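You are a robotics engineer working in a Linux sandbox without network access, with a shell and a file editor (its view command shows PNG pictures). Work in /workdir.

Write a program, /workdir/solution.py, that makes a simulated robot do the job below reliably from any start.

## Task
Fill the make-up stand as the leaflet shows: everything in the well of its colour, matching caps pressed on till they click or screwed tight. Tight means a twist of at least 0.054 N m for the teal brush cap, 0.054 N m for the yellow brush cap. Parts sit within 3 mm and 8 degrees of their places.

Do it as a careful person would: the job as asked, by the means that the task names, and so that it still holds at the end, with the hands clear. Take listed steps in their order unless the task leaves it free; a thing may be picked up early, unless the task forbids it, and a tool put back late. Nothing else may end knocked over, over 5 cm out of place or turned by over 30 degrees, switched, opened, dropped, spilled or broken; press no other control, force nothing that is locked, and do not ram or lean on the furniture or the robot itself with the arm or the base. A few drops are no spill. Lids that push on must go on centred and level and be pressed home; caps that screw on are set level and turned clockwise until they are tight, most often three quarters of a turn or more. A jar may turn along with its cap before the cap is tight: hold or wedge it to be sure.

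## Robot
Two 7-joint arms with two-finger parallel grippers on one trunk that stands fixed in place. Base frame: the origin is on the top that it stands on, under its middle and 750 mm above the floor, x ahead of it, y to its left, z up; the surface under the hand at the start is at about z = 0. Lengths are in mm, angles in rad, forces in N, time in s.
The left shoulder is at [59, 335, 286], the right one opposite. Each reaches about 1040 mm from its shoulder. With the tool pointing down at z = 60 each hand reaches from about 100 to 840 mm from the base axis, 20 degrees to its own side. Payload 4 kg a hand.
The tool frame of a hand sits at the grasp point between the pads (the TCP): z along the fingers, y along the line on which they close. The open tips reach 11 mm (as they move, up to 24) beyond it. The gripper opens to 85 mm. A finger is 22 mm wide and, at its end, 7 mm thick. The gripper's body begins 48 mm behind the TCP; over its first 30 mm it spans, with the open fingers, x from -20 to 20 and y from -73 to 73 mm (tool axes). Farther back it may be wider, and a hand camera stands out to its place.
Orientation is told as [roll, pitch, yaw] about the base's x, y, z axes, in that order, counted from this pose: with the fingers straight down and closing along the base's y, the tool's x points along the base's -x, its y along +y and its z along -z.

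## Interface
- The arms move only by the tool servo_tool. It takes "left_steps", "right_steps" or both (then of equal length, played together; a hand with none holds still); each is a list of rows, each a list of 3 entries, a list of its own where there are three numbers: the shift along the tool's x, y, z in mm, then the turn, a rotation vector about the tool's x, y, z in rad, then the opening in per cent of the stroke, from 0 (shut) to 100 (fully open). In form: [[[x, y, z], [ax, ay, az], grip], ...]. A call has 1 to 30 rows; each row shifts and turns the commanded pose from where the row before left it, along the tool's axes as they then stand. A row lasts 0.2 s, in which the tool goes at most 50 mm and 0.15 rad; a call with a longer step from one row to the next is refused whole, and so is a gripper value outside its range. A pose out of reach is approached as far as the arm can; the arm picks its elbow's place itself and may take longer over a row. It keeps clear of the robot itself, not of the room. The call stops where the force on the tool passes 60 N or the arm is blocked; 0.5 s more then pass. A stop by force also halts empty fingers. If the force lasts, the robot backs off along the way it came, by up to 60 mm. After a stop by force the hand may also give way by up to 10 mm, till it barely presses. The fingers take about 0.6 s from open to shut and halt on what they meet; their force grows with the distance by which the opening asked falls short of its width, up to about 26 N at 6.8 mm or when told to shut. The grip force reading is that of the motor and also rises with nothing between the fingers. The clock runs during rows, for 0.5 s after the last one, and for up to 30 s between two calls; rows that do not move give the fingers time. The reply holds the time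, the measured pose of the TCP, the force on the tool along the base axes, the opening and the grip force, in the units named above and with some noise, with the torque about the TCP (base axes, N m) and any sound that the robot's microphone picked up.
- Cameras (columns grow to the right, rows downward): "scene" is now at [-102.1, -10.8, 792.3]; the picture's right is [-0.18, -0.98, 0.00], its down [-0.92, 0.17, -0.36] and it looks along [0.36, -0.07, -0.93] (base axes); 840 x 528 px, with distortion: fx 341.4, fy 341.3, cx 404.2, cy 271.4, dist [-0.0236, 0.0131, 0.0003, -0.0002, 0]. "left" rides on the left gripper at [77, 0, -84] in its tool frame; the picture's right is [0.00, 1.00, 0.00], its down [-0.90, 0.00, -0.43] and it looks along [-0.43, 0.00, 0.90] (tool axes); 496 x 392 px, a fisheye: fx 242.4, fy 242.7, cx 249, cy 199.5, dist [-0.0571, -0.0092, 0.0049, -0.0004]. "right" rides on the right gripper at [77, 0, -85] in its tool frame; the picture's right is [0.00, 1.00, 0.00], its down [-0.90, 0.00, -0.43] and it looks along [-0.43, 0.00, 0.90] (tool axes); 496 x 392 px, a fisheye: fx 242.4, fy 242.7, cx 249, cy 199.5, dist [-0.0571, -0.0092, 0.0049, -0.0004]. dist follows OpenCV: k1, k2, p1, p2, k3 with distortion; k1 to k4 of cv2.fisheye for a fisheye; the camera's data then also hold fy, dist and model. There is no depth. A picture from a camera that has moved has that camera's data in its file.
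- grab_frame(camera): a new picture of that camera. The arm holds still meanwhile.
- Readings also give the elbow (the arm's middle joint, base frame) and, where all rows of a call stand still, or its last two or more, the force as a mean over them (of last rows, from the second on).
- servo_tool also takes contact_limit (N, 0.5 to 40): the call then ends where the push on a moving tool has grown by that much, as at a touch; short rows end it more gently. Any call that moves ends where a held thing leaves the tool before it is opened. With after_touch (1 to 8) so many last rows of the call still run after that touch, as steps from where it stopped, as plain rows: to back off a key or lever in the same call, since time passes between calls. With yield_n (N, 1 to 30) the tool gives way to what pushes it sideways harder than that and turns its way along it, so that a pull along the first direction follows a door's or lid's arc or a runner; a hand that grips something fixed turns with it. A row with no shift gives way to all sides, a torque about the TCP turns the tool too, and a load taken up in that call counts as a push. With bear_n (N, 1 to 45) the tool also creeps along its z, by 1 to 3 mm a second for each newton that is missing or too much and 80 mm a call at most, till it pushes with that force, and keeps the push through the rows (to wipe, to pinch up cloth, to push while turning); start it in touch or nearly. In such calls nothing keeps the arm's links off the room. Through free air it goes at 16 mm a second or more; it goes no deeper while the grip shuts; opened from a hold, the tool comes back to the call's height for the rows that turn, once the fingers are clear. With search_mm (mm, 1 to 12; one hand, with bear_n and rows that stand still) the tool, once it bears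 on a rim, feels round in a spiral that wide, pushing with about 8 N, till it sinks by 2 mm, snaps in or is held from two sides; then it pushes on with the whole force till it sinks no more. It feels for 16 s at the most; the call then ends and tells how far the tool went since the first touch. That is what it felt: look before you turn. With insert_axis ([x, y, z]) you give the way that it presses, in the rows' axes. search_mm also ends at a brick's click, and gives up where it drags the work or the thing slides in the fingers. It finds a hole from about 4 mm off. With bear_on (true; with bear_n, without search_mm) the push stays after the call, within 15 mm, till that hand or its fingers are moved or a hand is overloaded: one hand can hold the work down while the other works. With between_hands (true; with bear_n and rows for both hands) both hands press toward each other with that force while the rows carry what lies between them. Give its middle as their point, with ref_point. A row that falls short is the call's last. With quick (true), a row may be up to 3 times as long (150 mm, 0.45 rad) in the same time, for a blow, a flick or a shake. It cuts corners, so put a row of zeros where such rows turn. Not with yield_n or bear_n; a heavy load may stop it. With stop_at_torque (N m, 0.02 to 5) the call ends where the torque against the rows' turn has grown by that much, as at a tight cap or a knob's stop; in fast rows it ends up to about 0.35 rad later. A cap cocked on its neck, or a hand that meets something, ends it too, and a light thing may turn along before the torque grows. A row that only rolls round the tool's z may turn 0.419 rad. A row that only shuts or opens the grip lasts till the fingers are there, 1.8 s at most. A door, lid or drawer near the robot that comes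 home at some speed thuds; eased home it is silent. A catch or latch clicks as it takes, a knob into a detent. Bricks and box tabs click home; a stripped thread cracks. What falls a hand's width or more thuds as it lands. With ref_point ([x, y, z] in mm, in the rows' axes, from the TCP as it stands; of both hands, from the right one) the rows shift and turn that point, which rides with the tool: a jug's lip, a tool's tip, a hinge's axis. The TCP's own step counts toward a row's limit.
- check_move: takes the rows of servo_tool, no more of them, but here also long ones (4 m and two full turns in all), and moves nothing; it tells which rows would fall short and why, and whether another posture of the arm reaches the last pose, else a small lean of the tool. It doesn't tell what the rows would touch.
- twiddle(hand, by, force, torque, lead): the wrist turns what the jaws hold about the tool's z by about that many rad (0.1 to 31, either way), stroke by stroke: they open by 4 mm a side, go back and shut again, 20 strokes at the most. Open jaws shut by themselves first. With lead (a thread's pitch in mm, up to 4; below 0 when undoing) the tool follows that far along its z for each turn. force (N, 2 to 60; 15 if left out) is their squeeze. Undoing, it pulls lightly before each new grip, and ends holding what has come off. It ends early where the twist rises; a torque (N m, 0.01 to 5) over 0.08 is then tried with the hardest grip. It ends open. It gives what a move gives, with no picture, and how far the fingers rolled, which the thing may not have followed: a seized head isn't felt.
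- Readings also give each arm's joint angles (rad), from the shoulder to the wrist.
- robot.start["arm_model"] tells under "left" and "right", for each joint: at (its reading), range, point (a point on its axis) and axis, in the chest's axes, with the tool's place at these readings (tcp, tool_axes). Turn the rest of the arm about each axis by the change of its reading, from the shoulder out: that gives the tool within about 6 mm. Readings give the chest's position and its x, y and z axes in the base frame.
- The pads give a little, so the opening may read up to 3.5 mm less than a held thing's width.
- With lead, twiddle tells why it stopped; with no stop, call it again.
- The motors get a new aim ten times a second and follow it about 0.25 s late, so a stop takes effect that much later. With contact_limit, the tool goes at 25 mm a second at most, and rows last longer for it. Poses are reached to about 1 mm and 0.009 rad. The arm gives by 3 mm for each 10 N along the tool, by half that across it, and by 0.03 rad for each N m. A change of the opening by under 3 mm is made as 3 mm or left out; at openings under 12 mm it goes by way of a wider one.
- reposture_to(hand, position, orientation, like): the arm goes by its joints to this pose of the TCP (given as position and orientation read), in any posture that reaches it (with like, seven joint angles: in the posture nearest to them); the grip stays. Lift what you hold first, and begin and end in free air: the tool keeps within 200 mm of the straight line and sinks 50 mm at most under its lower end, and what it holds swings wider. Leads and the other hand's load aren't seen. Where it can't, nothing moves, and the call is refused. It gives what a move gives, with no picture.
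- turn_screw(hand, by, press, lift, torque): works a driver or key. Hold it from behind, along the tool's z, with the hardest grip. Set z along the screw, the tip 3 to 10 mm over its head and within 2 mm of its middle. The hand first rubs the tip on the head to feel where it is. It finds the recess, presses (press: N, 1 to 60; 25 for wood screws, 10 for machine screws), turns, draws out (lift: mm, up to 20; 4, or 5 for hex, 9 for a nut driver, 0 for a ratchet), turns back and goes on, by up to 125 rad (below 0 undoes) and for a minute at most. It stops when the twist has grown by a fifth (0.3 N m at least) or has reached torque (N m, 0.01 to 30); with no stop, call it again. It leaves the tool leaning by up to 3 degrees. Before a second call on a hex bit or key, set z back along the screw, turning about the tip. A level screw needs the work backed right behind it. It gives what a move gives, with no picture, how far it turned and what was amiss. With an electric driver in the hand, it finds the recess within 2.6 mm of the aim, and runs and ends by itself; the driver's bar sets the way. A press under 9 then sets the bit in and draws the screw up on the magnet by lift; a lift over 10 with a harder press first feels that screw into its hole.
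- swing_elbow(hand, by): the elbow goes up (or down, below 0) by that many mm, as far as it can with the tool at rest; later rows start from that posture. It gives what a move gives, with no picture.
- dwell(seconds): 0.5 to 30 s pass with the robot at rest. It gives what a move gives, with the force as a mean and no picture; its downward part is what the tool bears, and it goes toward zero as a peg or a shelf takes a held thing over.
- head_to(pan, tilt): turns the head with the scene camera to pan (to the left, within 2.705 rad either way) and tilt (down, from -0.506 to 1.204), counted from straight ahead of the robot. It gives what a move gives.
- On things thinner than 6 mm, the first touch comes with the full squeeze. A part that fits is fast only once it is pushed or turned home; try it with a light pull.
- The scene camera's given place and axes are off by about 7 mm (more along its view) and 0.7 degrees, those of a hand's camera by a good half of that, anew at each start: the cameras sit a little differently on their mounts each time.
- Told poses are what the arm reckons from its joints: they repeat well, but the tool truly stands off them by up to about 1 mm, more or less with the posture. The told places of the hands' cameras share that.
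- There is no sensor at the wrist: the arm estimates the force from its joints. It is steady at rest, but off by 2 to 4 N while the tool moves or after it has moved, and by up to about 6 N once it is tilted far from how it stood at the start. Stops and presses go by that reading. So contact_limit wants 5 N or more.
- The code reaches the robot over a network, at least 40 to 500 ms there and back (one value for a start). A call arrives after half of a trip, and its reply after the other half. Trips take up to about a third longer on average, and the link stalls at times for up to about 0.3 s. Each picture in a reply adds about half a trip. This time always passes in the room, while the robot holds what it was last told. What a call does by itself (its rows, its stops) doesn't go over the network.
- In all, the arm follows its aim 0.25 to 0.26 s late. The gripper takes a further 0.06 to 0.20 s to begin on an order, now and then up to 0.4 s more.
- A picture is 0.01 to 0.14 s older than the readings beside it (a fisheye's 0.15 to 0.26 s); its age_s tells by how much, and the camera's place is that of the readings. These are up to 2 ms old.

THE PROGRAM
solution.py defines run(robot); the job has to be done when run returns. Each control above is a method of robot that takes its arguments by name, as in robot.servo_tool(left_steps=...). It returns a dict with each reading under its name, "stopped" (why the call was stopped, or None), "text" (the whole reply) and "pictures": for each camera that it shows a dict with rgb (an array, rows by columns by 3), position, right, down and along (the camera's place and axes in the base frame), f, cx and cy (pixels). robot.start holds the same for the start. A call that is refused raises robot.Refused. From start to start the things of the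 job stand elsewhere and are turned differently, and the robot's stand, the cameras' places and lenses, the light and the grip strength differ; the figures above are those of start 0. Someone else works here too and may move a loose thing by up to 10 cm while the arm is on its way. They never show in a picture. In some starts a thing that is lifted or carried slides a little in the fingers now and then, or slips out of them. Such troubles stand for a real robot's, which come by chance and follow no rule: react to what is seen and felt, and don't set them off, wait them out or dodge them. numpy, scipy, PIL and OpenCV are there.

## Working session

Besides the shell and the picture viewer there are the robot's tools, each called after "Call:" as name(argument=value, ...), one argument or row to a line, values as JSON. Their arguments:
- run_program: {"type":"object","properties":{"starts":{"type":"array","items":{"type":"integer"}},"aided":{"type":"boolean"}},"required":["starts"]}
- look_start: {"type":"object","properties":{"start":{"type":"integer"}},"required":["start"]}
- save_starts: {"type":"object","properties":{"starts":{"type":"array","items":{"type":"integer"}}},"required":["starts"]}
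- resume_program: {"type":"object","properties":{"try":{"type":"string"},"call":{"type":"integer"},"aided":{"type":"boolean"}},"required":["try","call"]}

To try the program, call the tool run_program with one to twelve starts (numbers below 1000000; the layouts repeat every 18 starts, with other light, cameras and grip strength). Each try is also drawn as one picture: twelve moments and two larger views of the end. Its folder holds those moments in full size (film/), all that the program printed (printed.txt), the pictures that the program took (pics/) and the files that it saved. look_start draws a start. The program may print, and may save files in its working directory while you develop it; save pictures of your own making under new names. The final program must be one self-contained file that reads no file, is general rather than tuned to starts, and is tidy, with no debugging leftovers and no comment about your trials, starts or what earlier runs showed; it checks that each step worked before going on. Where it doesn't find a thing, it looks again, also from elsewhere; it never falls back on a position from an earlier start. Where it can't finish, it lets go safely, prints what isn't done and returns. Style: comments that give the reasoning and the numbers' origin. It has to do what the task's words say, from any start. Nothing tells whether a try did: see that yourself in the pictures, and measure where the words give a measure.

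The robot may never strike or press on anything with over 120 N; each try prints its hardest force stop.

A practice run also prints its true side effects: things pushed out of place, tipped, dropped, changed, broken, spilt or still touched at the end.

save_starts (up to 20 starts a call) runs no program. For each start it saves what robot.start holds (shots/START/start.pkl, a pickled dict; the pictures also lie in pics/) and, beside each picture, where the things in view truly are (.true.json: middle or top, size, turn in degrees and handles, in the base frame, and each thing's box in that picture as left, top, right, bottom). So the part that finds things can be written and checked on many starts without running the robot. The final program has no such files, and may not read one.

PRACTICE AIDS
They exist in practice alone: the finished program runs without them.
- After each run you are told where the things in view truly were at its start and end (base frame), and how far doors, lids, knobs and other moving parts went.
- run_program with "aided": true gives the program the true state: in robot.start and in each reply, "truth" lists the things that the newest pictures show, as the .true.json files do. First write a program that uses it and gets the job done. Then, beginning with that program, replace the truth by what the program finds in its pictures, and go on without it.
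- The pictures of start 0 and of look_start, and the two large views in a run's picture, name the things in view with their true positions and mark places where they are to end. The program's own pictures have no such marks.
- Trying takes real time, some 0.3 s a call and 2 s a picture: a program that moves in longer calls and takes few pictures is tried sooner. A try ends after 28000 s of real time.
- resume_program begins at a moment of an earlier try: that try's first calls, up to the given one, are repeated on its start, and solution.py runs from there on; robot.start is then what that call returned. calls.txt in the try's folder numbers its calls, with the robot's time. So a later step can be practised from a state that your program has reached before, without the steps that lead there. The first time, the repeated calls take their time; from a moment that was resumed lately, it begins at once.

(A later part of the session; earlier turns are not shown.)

```bash
cd /workdir; cat src/i_job.py
```

```text
from h_look import *
# ---------------------------------------------------------------------------------------------
# The job
# ---------------------------------------------------------------------------------------------

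TOUCH = 6.0             # N: just over the 2 to 4 N by which the force reading is off in motion
BUMP = 10.0             # N: ends a move that should meet nothing
OVERRUN = 14.0          # mm by which a move aims past a seat: the arm lags by 6 mm and gives by 2
TWIST = 0.1             # N m for the brush caps: nearly twice the 0.054 asked, as the reading is rough
TRIES = 12              # moves and hitches for one part before it is given up
# Where to feel for an opening, in steps along the pads (the way a part can slide in them) and across them.
PECKS = [(1, 0), (-1, 0), (0, 1), (0, -1), (2, 0), (-2, 0), (1, 1), (-1, -1), (1, -1), (-1, 1), (3, 0), (-3, 0)]


class Job:
    def __init__(self, robot):
        self.scene = Scene()
        readings = dict(robot.start)
        left, right = self.arms = [Arm(robot, readings, self.scene, hand) for hand in HANDS]
        left.other, right.other = right, left
        self.eyes, self.planner = Eyes(robot, self.scene, self.arms), Planner(self.scene, self.arms)

    # ---- taking a part ----------------------------------------------------------------------

    def lower(self, arm, *goals, short=0.0):
        """Go down through poses, meeting nothing before the last `short` mm."""
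        if TOUCHED in arm.feel(*goals, limit=BUMP, still=2) and apart(arm.tool, goals[-1])[0] > short + 1:
            raise Hitch(f"the {arm.hand} hand met something")

    def approach(self, part, hold):
        """Bring the open fingers round a part, looking at it from over the clutter and again from near by."""
        arm, planned = hold.arm, part.frame
        arm.opening = hold.opening
        arm.travel(way_of(hold))
        views = []
        for stage in (1, 0):
            views.append(self.eyes.look(arm))
            self.eyes.check_round(views, part.middle())
            self.eyes.refit(part, views)
            if not stage and part not in self.scene.placed:
                self.eyes.check_ends(part, views[-1:])
            path = [part.frame @ inverse(planned) @ tool for tool in hold.empty]
            distance, angle = apart(path[0], hold.empty[0])
            if distance > 12 or angle > 0.2 or (distance > 2.5 or angle > 0.06) and not self.planner.site(
                    part, part.frame, nudge=8).gap(hold.opening, along_path(path, (0, 20, 40, 70))):
                raise Moved(f"the {part.name} is not quite where it seemed")
            arm.way_back = [tool[:3, 3] for tool in path[stage + 1:]]
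            self.lower(arm, path[stage + 1], path[stage], short=0 if stage else 2.5)

    def take(self, part, hold):
        arm = hold.arm
        self.approach(part, hold)
        seen = inverse(arm.tool) @ part.frame
        arm.grip(0.0)
        self.scene.lose(part)
        width = arm.width
        if not part.measures(width):
            for twin in self.scene.others(*self.scene.placed):
                if twin.colour == part.colour and twin.measures(width):     # the two were mixed up
                    self.scene.lose(twin)
                    part.last_seen, twin.last_seen = twin.last_seen, part.last_seen
            arm.grip(hold.opening)
            raise Hitch(f"the fingers shut to {width:.1f} mm, not on the {part.name}")
        # The pads have centred the part and turned it into their plane.
        held = pose(axes_from(seen[:3, 2] * (1, 0, 1), hold.grip.tool[1, :3]), seen[:3, 3] * (1, 0, 1))
        arm.hold(part, held)
        self.eyes.slide, part.turned = Slide(part, held, arm.tool), 0.0
        arm.way_back = [(arm.aim + goal - hold.loaded[0])[:3, 3] for goal in hold.loaded[1:]]

    def shove(self, part, hold):
        """Turn a part that lies too tight to be gripped between the fingers, or move it with their shut tips."""
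        arm = hold.arm
        self.approach(part, hold)
        start, top = arm.aim, apply(part.frame, part.core)[2] + part.radius
        self.scene.lose(part)
        if hold.opening:
            arm.grip(2 * part.radius)
            arm.grip(hold.opening)
            return
        over_it = apply(start, hand_points(0)[:, :3])[:, 2].min() > top
        if over_it:
            arm.feel(shifted(start, -OVERRUN * EZ), limit=TOUCH, step=2)
            start = shifted(arm.aim, -2 * EZ)       # this bears on it with about 5 N
        stroke, rise = np.diff([tool[:3, 3] for tool in hold.loaded], axis=0)
        arm.feel(start, shifted(start, stroke), limit=15 if over_it else TOUCH, step=3, still=2)
        arm.way_back = [arm.aim[:3, 3] + rise]

    # ---- putting it down --------------------------------------------------------------------

    def carry(self, arm, part, frames, drops):
        """Bring the held part over the first of these poses at which, or up to `drops` mm over which, it can be left."""
        grip = Grip(0.0, inverse(arm.held))
        for frame, drop in product(frames, drops):
            site = self.planner.site(part, shifted(frame, drop * EZ))
            for _ in range(2):
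                if found := site.find_hold(arm, grip):
                    hold = found[1]
                    with suppress(NoWay):
                        arm.travel(way_of(hold)[::-1])
                        return hold, shifted(hold.loaded[0] @ inverse(grip.tool), -drop * EZ)
                    self.planner.shunned += [hold.loaded[0]] * 3
        raise Hitch(f"the hand can't put the {part.name} there as it holds it")

    def release(self, arm, hold):
        arm.hold(None, None)
        self.eyes.trusted.clear()
        arm.way_back = [(arm.aim + goal - hold.empty[0])[:3, 3] for goal in hold.empty[1:]]
        arm.grip(hold.opening)
        arm.withdraw()

    def lay_down(self, arm, part, spot=None):
        """Leave the held part at this spot on the table, or at any other that is free."""
        spots = [frame for _, frame in sorted(self.planner.spots(part, arm.aim[:3, 3]), key=lambda item: item[0])]
        hold, frame = self.carry(arm, part, spots if spot is None else [spot] + spots, (0, 3))
        self.eyes.check_round([self.eyes.look(arm)], frame[:3, 3])
        arm.way_back = [arm.aim[:3, 3]]
        tool = frame @ inverse(arm.held)
        leeway = 30 if self.eyes.slide.far else 10
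        arm.feel(pose(tool[:3, :3], (*tool[:2, 3], arm.aim[2, 3])), shifted(tool, -leeway * EZ), limit=TOUCH)
        if arm.tool[2, 3] > tool[2, 3] + leeway:
            self.planner.shunned.append(hold.loaded[0])
            raise Hitch(f"the {part.name} met something before the table")
        part.frame = frame
        if self.eyes.slide.far:
            self.scene.lose(part)
        self.release(arm, hold)

    def peck(self, arm, part, seat):
        """Feel round for the opening that a part has missed; tell whether it went in. The hand lifts off before
        each step aside, since dragging would push the light stand along."""
        def height():
            return arm.tool[2, 3] - seat[2, 3]

        def try_at(place, lift):
            top = (height() + lift) * EZ
            arm.move(pose(seat[:3, :3], arm.aim[:3, 3] + lift * EZ), shifted(seat, place + top), speed=0.08)
            if TOUCHED not in arm.feel(shifted(seat, place - OVERRUN * EZ), limit=TOUCH, step=3):
                raise Hitch(f"the {part.name} has met nothing")

        along = unit(np.cross(seat[:3, 1], EZ))
        steps = np.array(PECKS) @ [along, np.cross(EZ, along)]
        # Below this height the brush is in the bottle's neck, or the stick in the cap, so the error is small.
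        guided = {"brush cap": 11, "lipstick cap": 23}.get(part.kind, 0)
        deepest, best = height(), np.zeros(3)
        for size, lift, enough in ((3.0, 5, max(guided, seated(part))), (1.3, 3, seated(part))):
            for place in best + size * steps:
                if deepest < enough:
                    break
                try_at(place, lift)
                if height() < deepest - 1:
                    deepest, best = height(), place
            if deepest > guided:
                break
        if part.kind == "brush cap" and seated(part) < deepest < guided:     # nowhere deeper: it has slid in the grip
            try_at(best, 3)
            return height() < guided
        return height() < seated(part)

    def insert(self, arm, part):
        """Put the held part into its well, or a cap on its host."""
        scene, host = self.scene, self.scene.host(part)
        hold, frame = self.carry(arm, part, [scene.goal(part)], (0, 2, 4.5, 7))
        roll = inverse(scene.goal(part)) @ frame
        entry = STAND_TOP if host is None else SEATS[host.kind] + host.high[2]
        depth = entry - SEATS[part.kind] - part.low[2]

        def sight(views):
            """The tool's pose with the part on its seat, after one more look."""
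            views.append(self.eyes.look(arm))
            if self.eyes.slide.far:
                raise Hitch(f"the {part.name} has slid far in the grip")
            self.eyes.check_stand(views)
            if host is not None:
                self.eyes.refit(host, views)
            return scene.goal(part) @ roll @ inverse(arm.held)

        def over(seat):
            return shifted(seat, max(arm.aim[2, 3] - seat[2, 3], depth + 5) * EZ)

        first = []
        seat = sight(first)
        arm.way_back = [arm.aim[:3, 3]]
        self.lower(arm, over(seat), shifted(seat, (depth + 14) * EZ))
        for attempt in ("as seen", "as gripped", "feeling round"):      # glare can feign a slide
            seat = sight(first[:])
            if attempt == "as gripped":
                seat = seat @ arm.held @ inverse(self.eyes.slide.gripped)
            text = arm.feel(over(seat), shifted(seat, -OVERRUN * EZ), limit=TOUCH)
            if TOUCHED in text and (arm.tool[2, 3] - seat[2, 3] < seated(part)
                                    or attempt == "feeling round" and self.peck(arm, part, seat)):
                break
            arm.move(shifted(arm.aim, (seat[2, 3] + depth + 14 - arm.aim[2, 3]) * EZ), speed=0.2)
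        else:
            self.planner.shunned.append(hold.loaded[0])
            self.eyes.doubted.add(scene.stand)
            part.pointing = 0.0
            raise Hitch(f"the {part.name} doesn't go in")
        scene.place(part, scene.goal(part))
        try:
            if host is None or part.kind == "lipstick cap" and ("snap" in text or self.press(arm)):
                scene.done.add(part)
        finally:        # a cap that is on would take its lipstick along
            self.release(arm, hold)
        views = [self.eyes.look(arm)]
        self.eyes.check_stand(views)
        self.eyes.refit(part, views)

    # ---- making caps fast -------------------------------------------------------------------

    def press(self, arm):
        """Press straight down from a touch till a cap clicks; tell whether it did. The arm gives 0.4 mm a newton."""
        start, clicked = arm.aim, False
        for limit in (13, 22):
            clicked = clicked or "snap" in arm.feel(shifted(start, -12 * EZ), limit=limit, step=1.5)
        arm.move(arm.tool, speed=0.1)
        return clicked

    def top_hold(self, part, tips):
        """A Hold from straight above with the fingertips at this height on a part in the stand."""
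        grip = Grip(0.0, pose(TOOL_DOWN, (tips + finger_tip(2 * part.radius)) * EZ))
        site = self.planner.site(part, part.frame)
        for arm in self.arms[::-1]:     # the right elbow has more room to wander while the wrist rolls
            if found := site.find_hold(arm, grip):
                return found[1]
        raise Hitch(f"no hand gets at the {part.name} from above")

    def press_home(self, part):
        """Press a lipstick cap that didn't click in the grip with the shut fingertips."""
        hold = self.top_hold(part, part.high[2] + 22)
        self.approach(part, hold)
        hold.arm.grip(0.0)
        hold.arm.feel(shifted(hold.arm.aim, -28 * EZ), limit=TOUCH)
        if self.press(hold.arm) or hold.arm.tool[2, 3] < hold.empty[0][2, 3] - 21:
            self.scene.done.add(part)

    def screw_tight(self, part):
        """Turn a brush cap down. Its thread takes two turns of 2.6 mm; the square well holds the bottle."""
        hold = self.top_hold(part, 14)
        arm = hold.arm
        self.approach(part, hold)
        for _ in range(4):
            rolled, tight = arm.twiddle(14, TWIST, 2.6)
            part.turned += rolled
            if tight and part.turned < 7:       # too early: it sits askew, so back it off
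                part.turned -= arm.twiddle(-2, TWIST, None)[0]
            elif tight and rolled < 0.5:        # a fresh grip can't turn it either
                self.scene.place(part, shifted(self.scene.goal(part), -5 * EZ))
                self.scene.done.add(part)
                break
            elif not tight and part.turned > 27:        # the thread hasn't taken: it is lifted off and set on anew
                del self.scene.placed[part]
                break
        arm.grip(hold.opening)

    # ---- the whole --------------------------------------------------------------------------

    def deliver(self, arm, part, spot):
        """Bring the held part to a spot or (None) to its place. After a hitch it is laid down to be taken anew."""
        scene, to_stand = self.scene, spot is None
        for _ in range(7):
            try:
                arm.withdraw()
                if arm.width < 3:
                    break
                self.eyes.catch_up()
                if to_stand and scene.host(part) in (None, *scene.placed):
                    self.insert(arm, part)
                else:
                    self.lay_down(arm, part, spot)
                return
            except Hitch as hitch:
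                if arm.held is None:
                    raise
                print(f"{part.name}: {hitch}")
                to_stand = to_stand and isinstance(hitch, Moved)
                with suppress(Hitch):
                    arm.play([], still=2)       # time for empty fingers to shut
        else:
            arm.way_back = [arm.aim[:3, 3]]
            with suppress(Hitch):
                arm.feel(shifted(arm.aim, -arm.aim[2, 3] * EZ), limit=TOUCH)
        part.last_seen = arm.tool[:3, 3]
        arm.hold(None, None)
        arm.grip(2 * part.radius + 12)
        raise Moved(f"the {part.name} is out of the hand")

    def advance(self, parts, tries):
        """Make one move toward finishing these parts."""
        scene = self.scene
        for part in parts:
            if part in scene.placed:
                tries[part] += 1
                (self.screw_tight if part.kind == "brush cap" else self.press_home)(part)
                return
        # Lying parts go in aslant, which is easier while the stand is emptier.
        move = self.planner.next_move(sorted(parts, key=lambda p: (tries[p] // 4, p.frame[2, 2] > 0.99, -tries[p])))
        if move is None:
            tries.update(parts * 4)
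            self.planner.shunned.clear()
            for part in parts:
                scene.lose(part)
            raise Hitch("no hand gets at the " + " or the ".join(part.name for part in parts))
        part, (hold, spot, shove) = move
        tries[part if part in parts else parts[0]] += 1
        try:
            (self.shove if shove else self.take)(part, hold)
        except Hitch as hitch:
            if not isinstance(hitch, Moved):
                self.planner.shunned += [hold.empty[0]] * (3 if isinstance(hitch, NoWay) else 1)
            raise
        if not shove:
            self.deliver(hold.arm, part, spot)

    def do_step(self, kind):
        scene, tries = self.scene, Counter()
        for _ in range(5 * TRIES):
            try:
                for arm in self.arms:
                    arm.withdraw()
                self.eyes.catch_up()
                parts = [part for part in scene.others(*scene.done) if part.kind == kind and tries[part] < TRIES
                         and scene.host(part) in (None, *scene.done)]
                if not parts:
                    return
                self.advance(parts, tries)
            except Hitch as hitch:
                print(f"{kind}: {hitch}")

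    def run(self):
        self.eyes.survey()
        for _ in range(2):
            for kind in STEPS:
                self.do_step(kind)
            with suppress(Hitch):
                self.eyes.review(self.scene.stand.middle())
            if len(self.scene.done) == len(self.scene.parts):
                return


def seated(part):
    """A part that stops less than this (mm) over its seat is on it: about half the height of the last rim on its way."""
    return 3.0 if part.kind == "brush cap" else 9.0


def run(robot):
    job = Job(robot)
    try:
        job.run()
    except Hitch as hitch:
        print(f"Stopped: {hitch}")
    left_over = [part.name for part in job.scene.parts if part not in job.scene.done]
    print("Not done: " + ", ".join(left_over) if left_over else "The stand is filled.")
```

```bash
cd /workdir; cat src/h_look.py
```

```text
from g_plan import *
# ---------------------------------------------------------------------------------------------
# Keeping the scene up to date
# ---------------------------------------------------------------------------------------------

class Slide:
    """Follows a held part. It can only slide along the pads, the way its weight has pulled, and turn between them.

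    That is what lets a single picture tell its pose, for all that it shows depth poorly.
    """

    def __init__(self, part, gripped, tool):
        self.part, self.gripped, self.downs = part, gripped, [-tool[2, :3]]
        self.far = False        # whether it has gone too far for its pose to be known well

    def follow(self, tool, view):
        """The part's pose in the tool frame: as it was gripped, unless the outline clearly lies elsewhere."""
        self.downs.append(-tool[2, :3])
        pieces = list(view.outline(self.part, tool @ self.gripped, view.usable))
        if sum(len(piece[1]) for piece in pieces) < 30:
            return self.gripped
        ways = [np.arctan2(x, z) for x, _, z in self.downs]
        ways = np.linspace(min(ways) - 0.14, max(ways) + 0.14, 3 + int(np.ptp(ways) / 0.2))
        angles = np.radians((-16, -8, -4, 0, 4, 8, 16))
        way, length, angle = np.array(list(product(ways, np.arange(-1.5, 30, 0.5), angles))).T
        shifts = length[:, None] * np.column_stack([np.sin(way), 0 * way, np.cos(way)])
        middle, scores = self.part.middle(self.gripped), 0.0
        for paint, points, _, normals in pieces:
            moved = (apply(inverse(tool), points) - middle) @ turn(np.outer(angle, -EY)) + (middle + shifts)[:, None]
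            # The light background bleeds half a pixel into the outline.
            scores += view.sharpness(paint, view.project(apply(tool, moved)) - 0.5 * normals, normals).sum(1)
        scores = scores * (1 - 0.006 * length - 0.6 * abs(angle))       # small slides are likelier
        best = np.argmax(scores)
        firm = scores[(length < 1.6) & (angle == 0)].max() >= 0.8 * scores[best]
        self.far = not firm and (length[best] > 12 or abs(angle[best]) > 0.1)
        return self.gripped if firm else nudged(self.gripped, np.append(shifts[best], angle[best] * EY), middle)


class Eyes:
    def __init__(self, robot, scene, arms):
        self.robot, self.scene, self.arms = robot, scene, arms
        self.leaflet = self.castor = self.slide = None
        self.doubted = set()    # things that a single picture didn't show in their places
        self.trusted = set()    # those of them that a look round then found there after all

    def look(self, arm):
        """A view from a hand, with the hands and what it holds blanked out."""
        view = View(self.robot.grab_frame(camera=arm.hand)["pictures"][arm.hand], arm.mount, 0.5)
        view.usable = view.open_to(None, [make_hand(each.tool, each.width) for each in self.arms])
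        if arm.held is not None:
            part = self.scene.carried
            self.check_held(arm, part, view)
            view.usable = view.open_to(None, [Thing(part.name, part.pieces, arm.tool @ arm.held)])
        return view

    def check_held(self, arm, part, view):
        if arm.width < 3:
            raise Hitch(f"the {part.name} has slipped out")
        arm.hold(part, self.slide.follow(arm.tool, view))
        # Light may fall into the mouth of a lying cap, but hardly to the bottom of one that is held upside down.
        frame = arm.tool @ arm.held
        if (part.kind == "lipstick cap" and frame[2, 2] > 0.9
                and part.points_back(4 * end_evidence(part, frame, [view], [view.usable]))):
            arm.hold(part, part.reversed(arm.held))
            self.slide.gripped = part.reversed(self.slide.gripped)
            raise Hitch(f"the {part.name} is upside down")

    def get_bearings(self):
        """Find the boards and the furniture in the first pictures, or else in new ones from higher up."""
        pictures, views = self.robot.start["pictures"].values(), []
        for pan in (0.35, -0.35, None):
            for picture in pictures:
                views.append(View(picture, np.eye(4), 6))
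                views[-1].usable = views[-1].open_to(None, [make_hand(arm.tool, arm.width) for arm in self.arms])
            boards = {hand: find_board(views, hand) for hand in HANDS}
            leaflet, castor = find_leaflet(views), boards["left"] and find_trolley(views, boards["left"])
            if pan is None or all(found is not None for found in (boards["right"], leaflet, castor)):
                break
            self.robot.head_to(pan=pan, tilt=1.15)
            for arm in self.arms:
                arm.move(shifted(arm.aim, 30 * EZ) @ pose(turn(pan * EZ)), speed=0.5)
            pictures = [self.robot.grab_frame(camera=camera)["pictures"][camera] for camera in ("scene", *HANDS)]
        if not all(boards.values()):
            raise Hitch("the boards with the parts are not in sight")
        self.scene.boards, self.leaflet, self.castor = boards, leaflet, castor
        self.scene.furnish(leaflet, castor)

    def look_round(self, arm, centre, height=220, count=4):
        """Views from a hand that points down over a place, or as near to it as it can, and rolls between them."""
        balls = np.vstack([hand_balls(0), arm.load])
        rolls = (np.arange(count) - (count - 1) / 2) * 6.1 / count
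        shifts = [0 * EX] + [radius * heading(k * np.pi / 4) for radius in range(25, 150, 25) for k in range(8)]
        for shift in shifts:
            tool = flat_pose(*(centre + shift)[:2], height, yaw_of(arm.aim @ pose(TOOL_DOWN))) @ pose(TOOL_DOWN)
            all_round = tool @ np.array([pose(turn(roll * EZ)) for roll in np.arange(0, 6.2, 0.4)])
            costs, trails = arm.stances([tool])
            if (self.scene.room_gaps(apply(all_round, balls[:, :3]), balls[:, 3], 20).min() < 15
                    or costs.min(initial=np.inf) > 1.6):
                continue
            last_joint = trails[np.argmin(costs + abs(trails[:, 0] - arm.joints)[:, :6].max(1)), 0, 6]
            path = [tool @ pose(turn((roll - last_joint) * arm.chain.signs[6] * EZ))
                    for roll in (rolls if last_joint < 0 else -rolls)]
            with suppress(NoWay):
                arm.opening = 0.0
                arm.travel(path)
                views = [self.look(arm)]
                for goal in path[1:]:
                    arm.move(goal)
                    views.append(self.look(arm))
                return views
        raise NoWay(f"the {arm.hand} hand can't get over {np.rint(centre[:2])}")

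    def nearest_arm(self, place):
        return min(self.arms, key=lambda arm: norm(arm.chain.shoulder - place) + norm(arm.aim[:3, 3] - place))

    def calibrate(self, arm):
        """Find the stand, and from it the camera's place on the hand. It fails if the stand is moved meanwhile."""
        scene = self.scene
        middle = between(*(board.frame for board in scene.boards.values()), 0.5)
        for aside in (0, -80, 60, 0, 0):
            known = scene.stand.frame
            views = self.look_round(arm, middle[:3, 3] + aside * EX if known is None else known[:3, 3], 180, 3)
            mount, misfit = solve_mount(views, scene.stand)
            if self.find_stand(views) and misfit < 0.8:
                arm.mount = mount
                return
        raise Hitch(f"the {arm.hand} camera doesn't show the stand well")

    def survey(self):
        scene = self.scene
        self.get_bearings()
        looks = []
        for arm in self.arms[::-1]:
            self.calibrate(arm)
            views = self.look_round(arm, scene.boards[arm.hand].frame[:3, 3])
            board = scene.boards[arm.hand] = find_board(views, arm.hand) or scene.boards[arm.hand]
            if arm.hand == "right":
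                scene.cloth = find_cloth(views, board)
            else:
                castor = find_trolley(views, board)
                scene.furnish(self.leaflet, self.castor if castor is None else castor)
            looks.append((views, board.frame[:3, 3]))
        self.search(looks)

    def search(self, looks):
        """Look for all missing parts in (views, middle of their region)."""
        scene = self.scene
        for (views, centre), part in product(looks, scene.missing()):
            if part.frame is None and self.near_stand(centre):
                self.find_in_place(part, views)
        for colour in WELLS:
            # A part's shape may also fit on the other part of its colour, so each gets the first pick in turn.
            orders = permutations(part for part in scene.missing() if part.colour == colour)
            _, picks = max((self.pick_places(order, looks) for order in orders), key=lambda item: item[0])
            for part, frame, views in picks:
                part.frame, part.sunk = frame, part.sunk if frame[2, 2] > 0.9 else None
            for part, frame, views in picks:
                part.pointing = end_evidence(part, frame, views, self.masks(views, part))

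    def pick_places(self, parts, looks):
        """Let parts take the best places that are left, one by one. Gives their worth, and each (part, pose, views)."""
        scene, total, picks = self.scene, 0, []
        taken = scene.others() + [
            Thing("dot", [round_piece(colour, (STAND_TOP, DOT_RADIUS + 1), at=dot)], scene.stand.frame, colour)
            for colour, (_, _, dot) in WELLS.items()]
        for part in parts:
            part.sunk = 24 if part.kind == "blusher brush" else None        # it may stand in its holder
            board = scene.boards["right" if part.kind in HOSTS else "left"]     # the one with its socket or peg
            likely = board.middle() if part.last_seen is None else part.last_seen
            found = []
            for views, centre in looks:
                if best := search_part(part, views, taken, scene.floor_at, norm((TABLE - centre)[..., :2]) < 270):
                    far = ramp(norm(part.middle(best.frame) - likely), 120, 400)
                    found.append((max(best.gain, 20) * (1 - 0.5 * far), best.frame, views))
            if found:
                worth, frame, views = max(found, key=lambda item: item[0])
                total += worth
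                picks.append((part, frame, views))
                taken.append(Thing(part.name, part.pieces, frame, part.colour))
        return total, picks

    def find_in_place(self, part, views):
        """See whether a part that was lost sight of stands in its place, having slipped in."""
        scene, host = self.scene, self.scene.host(part)
        if part.last_seen is None or host not in (None, *scene.placed):
            return
        last_seen = part.last_seen
        scene.place(part, scene.goal(part))
        seen = match(part, part.frame, views, self.masks(views, part))
        if seen.share < LEAST_SHARE[part.kind] or seen.whole < 0.6:
            scene.lose(part)
            part.last_seen = last_seen
        elif host is None:
            scene.done.add(part)

    def review(self, place):
        """Look round over a place, and bring all that is near it up to date."""
        scene = self.scene
        views = self.look_round(self.nearest_arm(place), place)
        before = {thing: thing.middle() for thing in self.doubted if thing.frame is not None}
        if (scene.stand in self.doubted or self.near_stand(place)) and self.find_stand(views):
            self.doubted.discard(scene.stand)
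        for hand, board in scene.boards.items():
            if norm((board.middle() - place)[:2]) < 150:
                scene.boards[hand] = find_board(views, hand) or board
        in_doubt = {part for part in scene.others() if part in before and norm((before[part] - place)[:2]) < 150}
        self.doubted -= in_doubt
        for part in self.gone(views, place) | in_doubt - set(scene.placed):
            scene.lose(part)
        self.search([(views, place)])
        self.trusted |= {thing for thing, middle in before.items() if thing not in self.doubted
                         and thing.frame is not None and norm(thing.middle() - middle) < 5}

    def catch_up(self):
        """Look for doubted and missing things where they were last seen, then all over the table."""
        scene = self.scene
        left, right = (scene.boards[hand].frame[:3, 3] for hand in HANDS)
        elsewhere = [(left + right) / 2 + (x, 0, 0) for x in (70, -110)]
        elsewhere += [board + (x, side * y, 0) for x, y in ((0, 0), (130, 60), (-110, 150), (-130, -100))
                      for board, side in ((left, 1), (right, -1))]
        visited = []
        while True:
            self.doubted = {thing for thing in self.doubted if thing.frame is not None}
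            wanted = [thing.middle() for thing in self.doubted] + [part.last_seen for part in scene.missing()]
            if not wanted:
                return
            wanted = [place for place in wanted if place is not None]
            elsewhere.sort(key=lambda place: norm(place - wanted[0]) if wanted else 0)
            places = [place for place in wanted + elsewhere if all(norm((place - old)[:2]) > 50 for old in visited)]
            if not places:
                break
            visited.append(places[0])
            with suppress(NoWay):
                self.review(places[0])
        scene.given_up.update(scene.missing())
        self.doubted.clear()

    # ---- checks on the way ------------------------------------------------------------------

    def masks(self, views, part):
        """What can be seen of a part in each view."""
        others, middle = self.scene.others(part), part.middle()
        if middle[2] < STAND_TOP + 10 and self.scene.floor_at(middle) < STAND_TOP:
            others.append(self.scene.stand)
        if part in self.scene.placed:
            others = [other for other in others if other is not self.scene.host(part)]
        twins = [other for other in others if other.colour == part.colour]
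        return [view.open_to(middle, others) & view.open_to(None, twins) for view in views]

    def near_stand(self, place):
        return norm((self.scene.stand.middle() - place)[:2]) < 200

    def stand_fit(self, frame, views):
        """The stand's pose near this one; None if too few of its dots are where they should be."""
        scene, before = self.scene, self.scene.stand.frame
        scene.move_stand(frame)
        masks = [view.open_to(None, scene.others()) for view in views]
        if before is not None:
            scene.move_stand(before)
        scene.stand.frame = before

        def prior(trial):
            return np.append(level_prior(0)(trial), (trial - frame)[:2, 3] / 3)

        frame = fit(scene.stand, frame, views, masks, prior)
        rings = [apply(frame, (points + points.mean(0)) / 2) for _, points in scene.stand.pieces[1:]]
        right = sum(likeness(views[-1:], masks[-1:], colour, ring).mean() for colour, ring in zip(WELLS, rings))
        in_sight = sum(sample(masks[-1], views[-1].project(ring)).mean() for ring in rings)
        return frame if right >= 0.6 * in_sight - 0.3 else None

    def find_stand(self, views):
        """Find the stand where it was, or else anywhere in the views; tell whether it was found."""
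        before = self.scene.stand.frame
        frame = None if before is None else self.stand_fit(before, views)
        for view in views[::-1]:
            if frame is None and (rough := find_stand(view)) is not None:
                frame = self.stand_fit(rough, [view])
        if frame is not None:
            self.scene.move_stand(frame)
        return frame is not None

    def gone(self, views, place):
        """The parts round a place that the views no longer show."""
        parts = [part for part in self.scene.others()
                 if norm((part.middle() - place)[:2]) < 170 and self.scene.cap_on(part) is None]
        matches = [match(part, part.frame, views, self.masks(views, part)) for part in parts]
        return {part for part, seen in zip(parts, matches) if seen.plain and seen.whole < 0.15}

    def doubt(self, things):
        things = set(things) - self.trusted
        if things:
            self.doubted |= things
            raise Moved("the " + " and the ".join(thing.name for thing in things) + " may have been moved")

    def check_stand(self, views):
        frame = self.stand_fit(self.scene.stand.frame, views)
        if frame is None:
            self.doubt([self.scene.stand])
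        elif self.scene.move_stand(frame) > 8:
            raise Moved("the stand has been moved")

    def check_round(self, views, place):
        """Make sure that nothing has been moved near a place to which a hand is about to go down."""
        sight = unit(views[-1].frame[:3, 3] - self.scene.stand.frame[:3, 3] - STAND_TOP * EZ)
        if self.near_stand(place) and sight[2] > 0.42:      # from lower down, glare hides the dots
            self.check_stand(views)
        self.doubt(self.gone(views[-1:], place) - set(self.scene.placed))

    def refit(self, part, views):
        """Correct where a resting part is and how it is turned. Its height and slope stay."""
        before, masks = part.frame, self.masks(views, part)
        frame = fit(part, before, views, masks, resting_prior(part, before))
        seen = match(part, frame, views[-1:], masks[-1:])
        if seen.plain and max(seen.share, seen.whole) < 0.3:
            self.doubt([part])
            return
        yaw = turn_of(frame[:3, :3] @ before[:3, :3].T)[2] if part.square or abs(before[2, 2]) < 0.9 else 0.0
        core = apply(before, part.core)
        frame = nudged(before, np.append((apply(frame, part.core) - core) * (1, 1, 0), yaw * EZ), core)
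        if part not in self.scene.placed:
            part.frame = frame
        elif norm((frame - self.scene.goal(part))[:2, 3]) < 2:      # a well has no more play than that
            self.scene.place(part, frame)

    def check_ends(self, part, views):
        """Make sure, from near by, which way a part points."""
        if part.points_back(end_evidence(part, part.frame, views, self.masks(views, part))):
            part.frame = part.reversed(part.frame)
            raise Moved(f"the {part.name} points the other way")
```

```bash
cd /workdir; cat src/g_plan.py
```

```text
from f_arm import *
# ---------------------------------------------------------------------------------------------
# Choosing grips. Costs are in arbitrary points; about 4 stand for a whole extra move of the part.
# ---------------------------------------------------------------------------------------------

@dataclass(eq=False)
class Grip:
    cost: float
    tool: np.ndarray        # the tool's pose in the part's frame
    slant: tuple = ()       # the lean (degrees) from the part's axis, and on which side the camera is
    blind: bool = False     # the camera can't tell which way the part points as the hand comes near


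# A grip on a part at rest. The paths lead from the gripping pose up, with open fingers and with the part.
Hold = namedtuple("Hold", "arm grip opening empty loaded")
# Take a part by this hold to a pose on the table, or (spot = None) to its place in the stand; or only shove it.
Transfer = namedtuple("Transfer", "hold spot shove", defaults=(None, False))
STEEPEST = 1.08         # the tool leans no more (rad), or the wrist would come down among the clutter
CAMERA = np.array([77.0, 0.0, -84.0])       # in the tool frame
BACK_OFF = 40.0         # the open fingers come and go along their own length for so many mm


def way_of(hold):
    """The poses through which a hand goes to take a part."""
    return hold.empty[::-1] + hold.loaded[1:]


def cheapest(options, *tests, haste=0.3):
    """The (cost, item) that is about the cheapest after all tests, or None.

    A test gives an extra cost and a new item, or None. The slow tests are run only on what looks best so far.
    """
    heap = [(cost, number, 0, item) for number, (cost, item) in enumerate(options)]
    heapify(heap)
    while heap:
        cost, number, passed, item = heappop(heap)
        if passed == len(tests):
            return cost + haste * passed, item
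        result = tests[passed](item)
        if result:
            heappush(heap, (cost + result[0] - haste, number, passed + 1, result[1]))
    return None


@lru_cache(None)
def grips_of(kind):
    """All grips across a part's axis, from its top (lean 0) round to aslant from its foot."""
    part = Part("blue", kind)
    first, last = GRIP_ZONES[kind]
    solid = Solids(blocks_of(part, np.eye(4), 0))
    hand = hand_points(2 * part.radius + 1)
    heights = np.arange(first + 0.25, last, 0.5)
    lowest = 3 + max(STAND_TOP - SEATS[kind], 0)        # pads at this height just clear the stand's top
    grips = []
    for lean in (0, 12, 24, 35, 45, 55, 70, 90, 102, 114, 126, 140):
        sin, cos = np.sin(np.radians(lean)), np.cos(np.radians(lean))
        # How far the pads' leading corner gets past the axis: fully, down to what it lies on, or down to a board beside it.
        for past in {round(p, 1) for p in (11 * abs(cos) + 8 * sin, part.radius - 1.6, 5.4, 3.4) if lean > 30 or p > 10}:
            for bottom in np.arange(lowest % 5 - 20, last, 2.5 if lean == 90 and past < part.radius else 5):
                tip = np.array([11 * abs(cos) - past, 0, bottom + 11 * sin])
                axes = axes_from((-sin, 0, -cos), EY)
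                across, _, along = ((heights[:, None] * EZ - tip) @ axes).T
                held = heights[(abs(across) < 11) & (along < 0) & (along > -37.5)]
                length = len(held) / 2
                tool = pose(axes, tip - finger_tip(2 * part.radius) * axes[:, 2])
                if length >= 5 and solid.gaps(apply(tool, hand[:, :3]), hand[:, 3], 1).min() > 0:
                    cost = (0.04 * max(14 - length, 0) ** 2 + 0.02 * max(24 - length, 0) + 0.5 * max(7.8 - past, 0)
                            + 0.02 * abs(held.mean() - 0.42 * part.high[2]))
                    for flip, turned in enumerate((tool, tool @ pose(turn(np.pi * EZ)))):
                        eye = apply(turned, CAMERA - BACK_OFF * EZ) - part.core
                        blind = kind == "lipstick cap" and abs(eye[2]) - part.core[2] < 0.3 * norm(eye)
                        grips.append(Grip(cost, turned, (lean, flip), blind))
    return grips


def touches_of(part, way, out):
    """Grips for moving a lying part this way, with the shut fingertips 3 mm off it in the direction `out`."""
    solid = Solids(blocks_of(part, part.frame, 3))
    for (tilt, side), quarter in product([(0, 0), *product((0.45, 0.9), range(8))], range(4)):
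        axes = axes_from(-EZ, way) @ turn(tilt * heading(side * np.pi / 4)) @ turn(quarter * np.pi / 2 * EZ)
        points = hand_points(0)[:, :3] @ axes.T
        lowest = points[points[:, 2] < points[:, 2].min() + 0.1].mean(0)
        places = apply(part.frame, part.core) - lowest + np.arange(10, 60)[:, None] * out
        clear = solid.gaps(places[:, None] + points, 0, 1).min(1) > 0
        if clear.any():
            yield Grip(0.0, inverse(part.frame) @ pose(axes, places[np.argmax(clear)]), (tilt, side, quarter))


class Site:
    """A part at rest in one pose, and the ways in which a hand can hold it there."""

    def __init__(self, scene, part, frame, shunned, without=(), nudge=0.0):
        self.scene, self.part, self.frame, self.shunned, self.nudge = scene, part, frame, shunned, nudge
        self.floor = scene.floor_at(part.middle(frame) + [30 * heading(angle) for angle in range(6)]).min() + 1.2
        self.in_stand = norm((scene.goal(part) - frame)[:3, 3]) < 8
        under = [p for p in (scene.host(part),) if p in scene.placed and self.in_stand]
        self.ground = scene.ground(*(post(p.frame, 0, 0, 1.4 * p.radius, GRIP_ZONES[p.kind][1], 4) for p in under))
        self.clutter = scene.clutter(part, *under, *without, nudge=nudge)
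        self.width = 2 * part.radius
        self.openings = [(self.width + 12, 0), (self.width + 5, 0.5)]       # with their costs
        self.strains, self.hold = {}, lru_cache(None)(self.find_hold)
        if part.square:
            rolls = np.arange(4) * np.pi / 2
        elif abs(frame[2, 2]) > 0.9:
            rolls = np.radians(np.arange(0, 360, 15))
        else:                   # round the roll at which the fingers close level
            rolls = np.arctan2(frame[2, 1], frame[2, 0]) + np.radians([0, 8, -8, 15, -15, 25, -25, 40, -40])
        self.frames = frame @ np.array([pose(turn(roll * EZ)) for roll in rolls])
        self.way_out = self.find_way_out()

    def find_way_out(self):
        """Shifts that bring the part out from under the trolley or the like, before it can be lifted."""
        balls = balls_of(self.part, self.frame)

        def headroom(shift):
            rising = balls[:, :3] + shift + np.arange(0, 130, 15)[:, None, None] * EZ
            return self.scene.room.gaps(rising, balls[:, 3], 60).min()

        def worth(shift):
            sliding = balls[:, :3] + np.linspace(14 * EZ, shift, 5)[:, None]
            return headroom(shift) + 4 * self.clutter.gaps(sliding, balls[:, 3], 2).min()

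        if headroom(0) > 4:
            return []
        return [14 * EZ, max((35 * heading(angle) + 20 * EZ for angle in np.radians(np.arange(0, 360, 15))), key=worth)]

    def find_hold(self, arm, grip):
        """The best (cost, Hold) with this grip, at any roll about the part's axis; or None."""
        width, tools = self.width, self.frames @ grip.tool
        tilts = np.arccos(np.clip(-tools[:, 2, 2], -1, 1))
        spans = norm(apply(tools, [-arm.chain.hand * EZ])[:, 0] - arm.chain.shoulder)
        tips = [(x, y, finger_tip(width)) for x in (-11, 11) for y in (-width / 2 - 10, width / 2 + 10)]
        options = []
        for roll in np.flatnonzero((tilts < STEEPEST) & (abs(spans - 475) < 235)
                                   & (apply(tools, tips)[..., 2].min(1) > self.floor)):
            failures = sum(norm(tools[roll, :3, 3] - tool[:3, 3]) < 25 and apart(tools[roll], tool)[1] < 0.3
                           for tool in self.shunned)
            if failures < 3 and self.strains.get((arm, grip.slant, roll), 0) < np.inf:
                turning = np.arccos(np.clip((np.sum(tools[roll, :3, :3] * arm.aim[:3, :3]) - 1) / 2, -1, 1))
                options.append((tilts[roll] ** 2 + 0.1 * turning + 2.5 * failures, roll))

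        def clear_of_room(roll):
            tool = tools[roll]
            back = shifted(tool, -BACK_OFF * tool[:3, 2])
            balls = hand_balls(width + 12)
            empty = [tool, back, hover_over(back, balls)]
            loaded = [tool] + [shifted(tool, shift) for shift in self.way_out]
            loaded.append(hover_over(loaded[-1], np.vstack([balls, balls_of(self.part, inverse(grip.tool))])))
            gap = min(self.scene.room_gaps(apply(np.array(poses), tested[:, :3]), tested[:, 3], 20).min()
                      for poses, tested in (([tool, back], HAND_BODY), ([empty[-1], loaded[-1]], balls)))
            return (1.5 * (1 - gap / 20) ** 2, (roll, empty, loaded)) if gap > 0 else None

        def clear_of_clutter(item):
            roll, empty, loaded = item
            shut = self.gap(width, [loaded[0]]) and self.gap(width, along_path(loaded, (15, 35, 60, 90)))
            for opening, price in self.openings:
                gap = shut and self.gap(opening, along_path(empty, (0, 12, 25, 40, 60, 85)))
                if gap:
                    return price + 1.5 * (1 - min(gap, shut) / 8) ** 2, (roll, Hold(arm, grip, opening, empty, loaded))
            return None

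        def within_reach(item):
            roll, hold = item
            if (arm, grip.slant, roll) not in self.strains:
                costs, _ = arm.stances(way_of(hold))
                self.strains[arm, grip.slant, roll] = costs.min(initial=np.inf)
            strain = self.strains[arm, grip.slant, roll]
            return (strain, hold) if strain < np.inf else None

        return cheapest(options, clear_of_room, clear_of_clutter, within_reach)

    def gap(self, width, tools):
        """The hand's least gap to the clutter at these poses, up to 8 mm; 0 if it touches anything."""
        hand = hand_points(width)
        points = apply(np.array(tools), hand[:, :3])
        low = points[..., 2] - hand[:, 3] < CLUTTER_TOP
        if not low.any():
            return 8.0
        points, radii = points[low], np.broadcast_to(hand[:, 3], low.shape)[low]
        if self.ground.gaps(points, radii, 1).min() < 0 or (self.scene.over_cloth(points) - radii).min() < -2:
            return 0.0
        # Where need be, a hand that feels its way also uses up most of the margin round the furniture.
        return max(min(self.clutter.gaps(points, radii, 8).min(),
                       self.scene.room.gaps(points, radii - 0.8 * self.nudge, 8).min()), 0.0)


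def along_path(path, distances):
    """The poses at these distances along a path without turns."""
    places = np.array([tool[:3, 3] for tool in path])
    way = np.append(0, np.cumsum(norm(np.diff(places, axis=0))))
    return [pose(path[0][:3, :3], [np.interp(d, way, column) for column in places.T]) for d in distances]


class Planner:
    def __init__(self, scene, arms):
        self.scene, self.arms = scene, arms
        self.shunned = []       # tool poses at which something went wrong; three entries rule a pose out

    def site(self, part, frame, **options):
        return Site(self.scene, part, frame, self.shunned, **options)

    def link(self, start, end):
        """The best (cost, Hold at the start) that suits both sites; or None."""
        slopes = np.arccos(np.clip([start.frame[2, 2], end.frame[2, 2]], -1, 1))
        grips = grips_of(start.part.kind)
        least_tilts = slopes - np.radians([grip.slant[:1] for grip in grips])
        firmness = 2.5 if end.in_stand else 1       # fitting a part takes a better grip than moving it
        unsure = 8 * (start.part.pointing < 0.15)
        options = [(firmness * grip.cost + unsure * grip.blind + 6 * (arm.side * start.frame[1, 3] < -60) + tilts @ tilts,
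                    (arm, grip, tilts ** 2))
                   for grip, tilts in zip(grips, least_tilts) if abs(tilts).max() < STEEPEST for arm in self.arms]

        def at_start(item):
            found = start.hold(*item[:2])
            return found and (found[0] - item[2][0], (*item, found[1]))

        def at_end(item):
            found = end.hold(*item[:2])
            return found and (found[0] - item[2][1], (item[3], found[1]))

        def confirmed(holds):       # their reach may so far have been judged by a like grip
            return all(len(hold.arm.stances(way_of(hold))[0]) for hold in holds) and (0.0, holds[0])

        return cheapest(options, at_start, at_end, confirmed, haste=0.8)

    def spots(self, part, near):
        """(cost, pose) for free places at which to put a part down, so that it can be taken from its top end."""
        scene = self.scene
        clutter = scene.clutter(part)
        grid = np.stack(np.meshgrid(np.arange(150, 461, 15), np.arange(-390, 391, 15), 0.0), -1).reshape(-1, 3)
        grid[:, 2] = scene.floor_at(grid)
        grid = grid[grid[:, 2] < STAND_TOP]
        poses = [(0.0, part.lying(0, 0, 0, yaw)) for yaw in np.radians(np.arange(0, 360, 30))]
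        if part.kind in ("nail polish", "lipstick", "lipstick cap"):
            poses.append((0.0 if part.square else 1.5, np.eye(4)))      # slim things might topple
        found = []
        for price, frame in poses:
            # The part, and room for the fingers beside it, must be on one level.
            area = [(0, y, z) for y in (-24, 0, 24) for z in np.linspace(part.low[2] - 8, part.high[2] + 8, 5)]
            area = apply(frame, area) if frame[2, 2] < 0.5 else [26 * heading(a) for a in range(6)] + [0 * EZ]
            points = grid[:, None] + np.multiply(area, (1, 1, 0)) + 8 * EZ
            gap = np.minimum(clutter.gaps(points, 0, 30), scene.room.gaps(points + 40 * EZ, 30, 30)).min(1)
            free = (gap > 2) & (scene.floor_at(points) == grid[:, 2:]).all(1) & (scene.over_cloth(points) > 7).all(1)
            wrists = grid + 330 * unit(frame[:3, 2] + EZ)
            unease = np.min([abs(norm(wrists - arm.chain.shoulder) - 450) for arm in self.arms], 0)
            roomy = scene.room_gaps(wrists, 75, 60)
            free &= (unease < 170) & (roomy > 0)
            cost = (price + 1.5 * (1 - gap / 30) ** 2 + norm((grid - near)[:, :2]) / 300 + (unease / 170) ** 2
                    + (1 - roomy / 60) + ((grid[:, 0] - 320) / 130) ** 2)
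            for _ in range(3):
                if free.any():
                    best = np.flatnonzero(free)[np.argmin(cost[free])]
                    found.append((cost[best], shifted(frame, grid[best])))
                    free &= norm(grid - grid[best]) > 70
        return found

    def detour(self, start, sure=True, away_from=None):
        """The best (cost, Transfer) from a site to a free spot; if sure, to one from which the stand can be reached."""
        part = start.part
        goal = self.site(part, self.scene.goal(part))

        def there(frame):
            site = self.site(part, frame)
            found = self.link(start, site)
            return found and (found[0], (site, found[1]))

        def onward(item):
            found = self.link(item[0], goal) if sure else (0.0,)
            return found and (found[0], Transfer(item[1], item[0].frame))

        spots = [(cost, frame) for cost, frame in self.spots(part, part.middle())
                 if away_from is None or norm(part.middle(frame) - away_from) > 150]
        return self.link(start, start) and cheapest(spots, there, onward, haste=3.5)

    def transfer(self, part, **options):
        """The next move that brings a part nearer to its place, or None."""
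        start = self.site(part, part.frame, **options)
        direct = self.link(start, self.site(part, self.scene.goal(part)))
        # The slope of a leaning part isn't seen well enough to fit it anywhere, so it is laid flat first.
        leaning = 0.12 < abs(part.frame[2, 2]) < 0.99
        plans = [(direct[0] + 20 * leaning, Transfer(direct[1]))] if direct else []
        if not plans or plans[0][0] > 9:
            found = self.detour(start)
            if not found and not plans and part.frame[2, 2] < 0.99:
                found = self.detour(start, sure=False)
            plans += [found] if found else []
        return min(plans, key=lambda plan: plan[0])[1] if plans else None

    def swivel(self, part):
        """A Hold askew to a lying part, from which the shutting fingers turn it so that it can be gripped; or None."""
        most = 0.75 if part.high[2] > 60 else 0.4       # more would jam a short part between its corners
        for angle in (most, -most):
            frame = nudged(part.frame, np.append(0 * EZ, angle * EZ), apply(part.frame, part.core))
            there, site = (self.site(part, frame, nudge=8) for _ in range(2))
            site.width += 60 * most - 4
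            site.openings, site.clutter = [(site.width, 0)], self.scene.clutter()
            site.floor += finger_tip(there.width) - finger_tip(site.width)
            found = self.link(there, there) and self.link(site, site)
            if found and there.gap(there.width, found[1].empty[:1]):
                return found[1]
        return None

    def shove(self, part):
        """A Hold from which the shut fingertips move a lying part toward a place where it can be gripped; or None."""
        balls = balls_of(part, part.frame)
        # Across its axis a part may be pushed, or drawn with the fingers on it; along its axis pushed at a firm end.
        angles = [90, -90] + [0] * (part.kind != "brush cap") + [180] * (part.kind in HOSTS)
        for length, angle in product((12, 25, 50, 100, 170), range(0, 360, 30) if part.square else angles):
            way = turn(np.radians(angle) * EZ) @ unit(part.frame[:3, 2] * (1, 1, 0))
            site, there = (self.site(part, shifted(part.frame, by * way), nudge=8) for by in (0, length))
            passed = balls[:, :3] + np.linspace(0, length, 12)[:, None, None] * way
            gaps = np.array([solids.gaps(passed, balls[:, 3], -2).min(1)
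                             for solids in (site.ground, site.clutter, self.scene.room)])
            if (gaps < gaps[:, :1] - 2).any() or not self.link(there, there):
                continue
            # What rolls goes half as far as the fingers on it, and must not run out from under them.
            for out, stroke in [(-way, length + 3), (EZ, length if part.square else 11)][:2 if angle % 180 else 1]:
                site.frames, site.way_out, site.width, site.openings = part.frame[None], [stroke * way], 0, [(0, 0)]
                options = [(0.0, item) for item in product(self.arms, touches_of(part, way, out))]
                if found := cheapest(options, lambda item: site.find_hold(*item)):
                    return found[1]
        return None

    def next_move(self, parts):
        """(part, Transfer) for the first of these parts that can be moved, or for what is in its way; else None."""
        for nudge, part in product((0, 8), parts):
            found = self.transfer(part, nudge=nudge)
            if found:
                return part, found
        for part in parts:
            near = [p for p in self.scene.others(part, *self.scene.placed) if norm(p.middle() - part.middle()) < 260
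                    or norm(p.middle() - self.scene.goal(part)[:3, 3]) < 140]
            for without in [(p,) for p in near] + list(combinations(near, 2)):
                start = self.site(part, part.frame, without=without, nudge=8)
                for other in without if self.link(start, start) else ():
                    found = self.detour(self.site(other, other.frame, nudge=8), False, part.middle())
                    if found:
                        return other, found[1]
            if abs(part.frame[2, 2]) < 0.7 and (hold := not part.square and self.swivel(part) or self.shove(part)):
                return part, Transfer(hold, shove=True)
        return None
```

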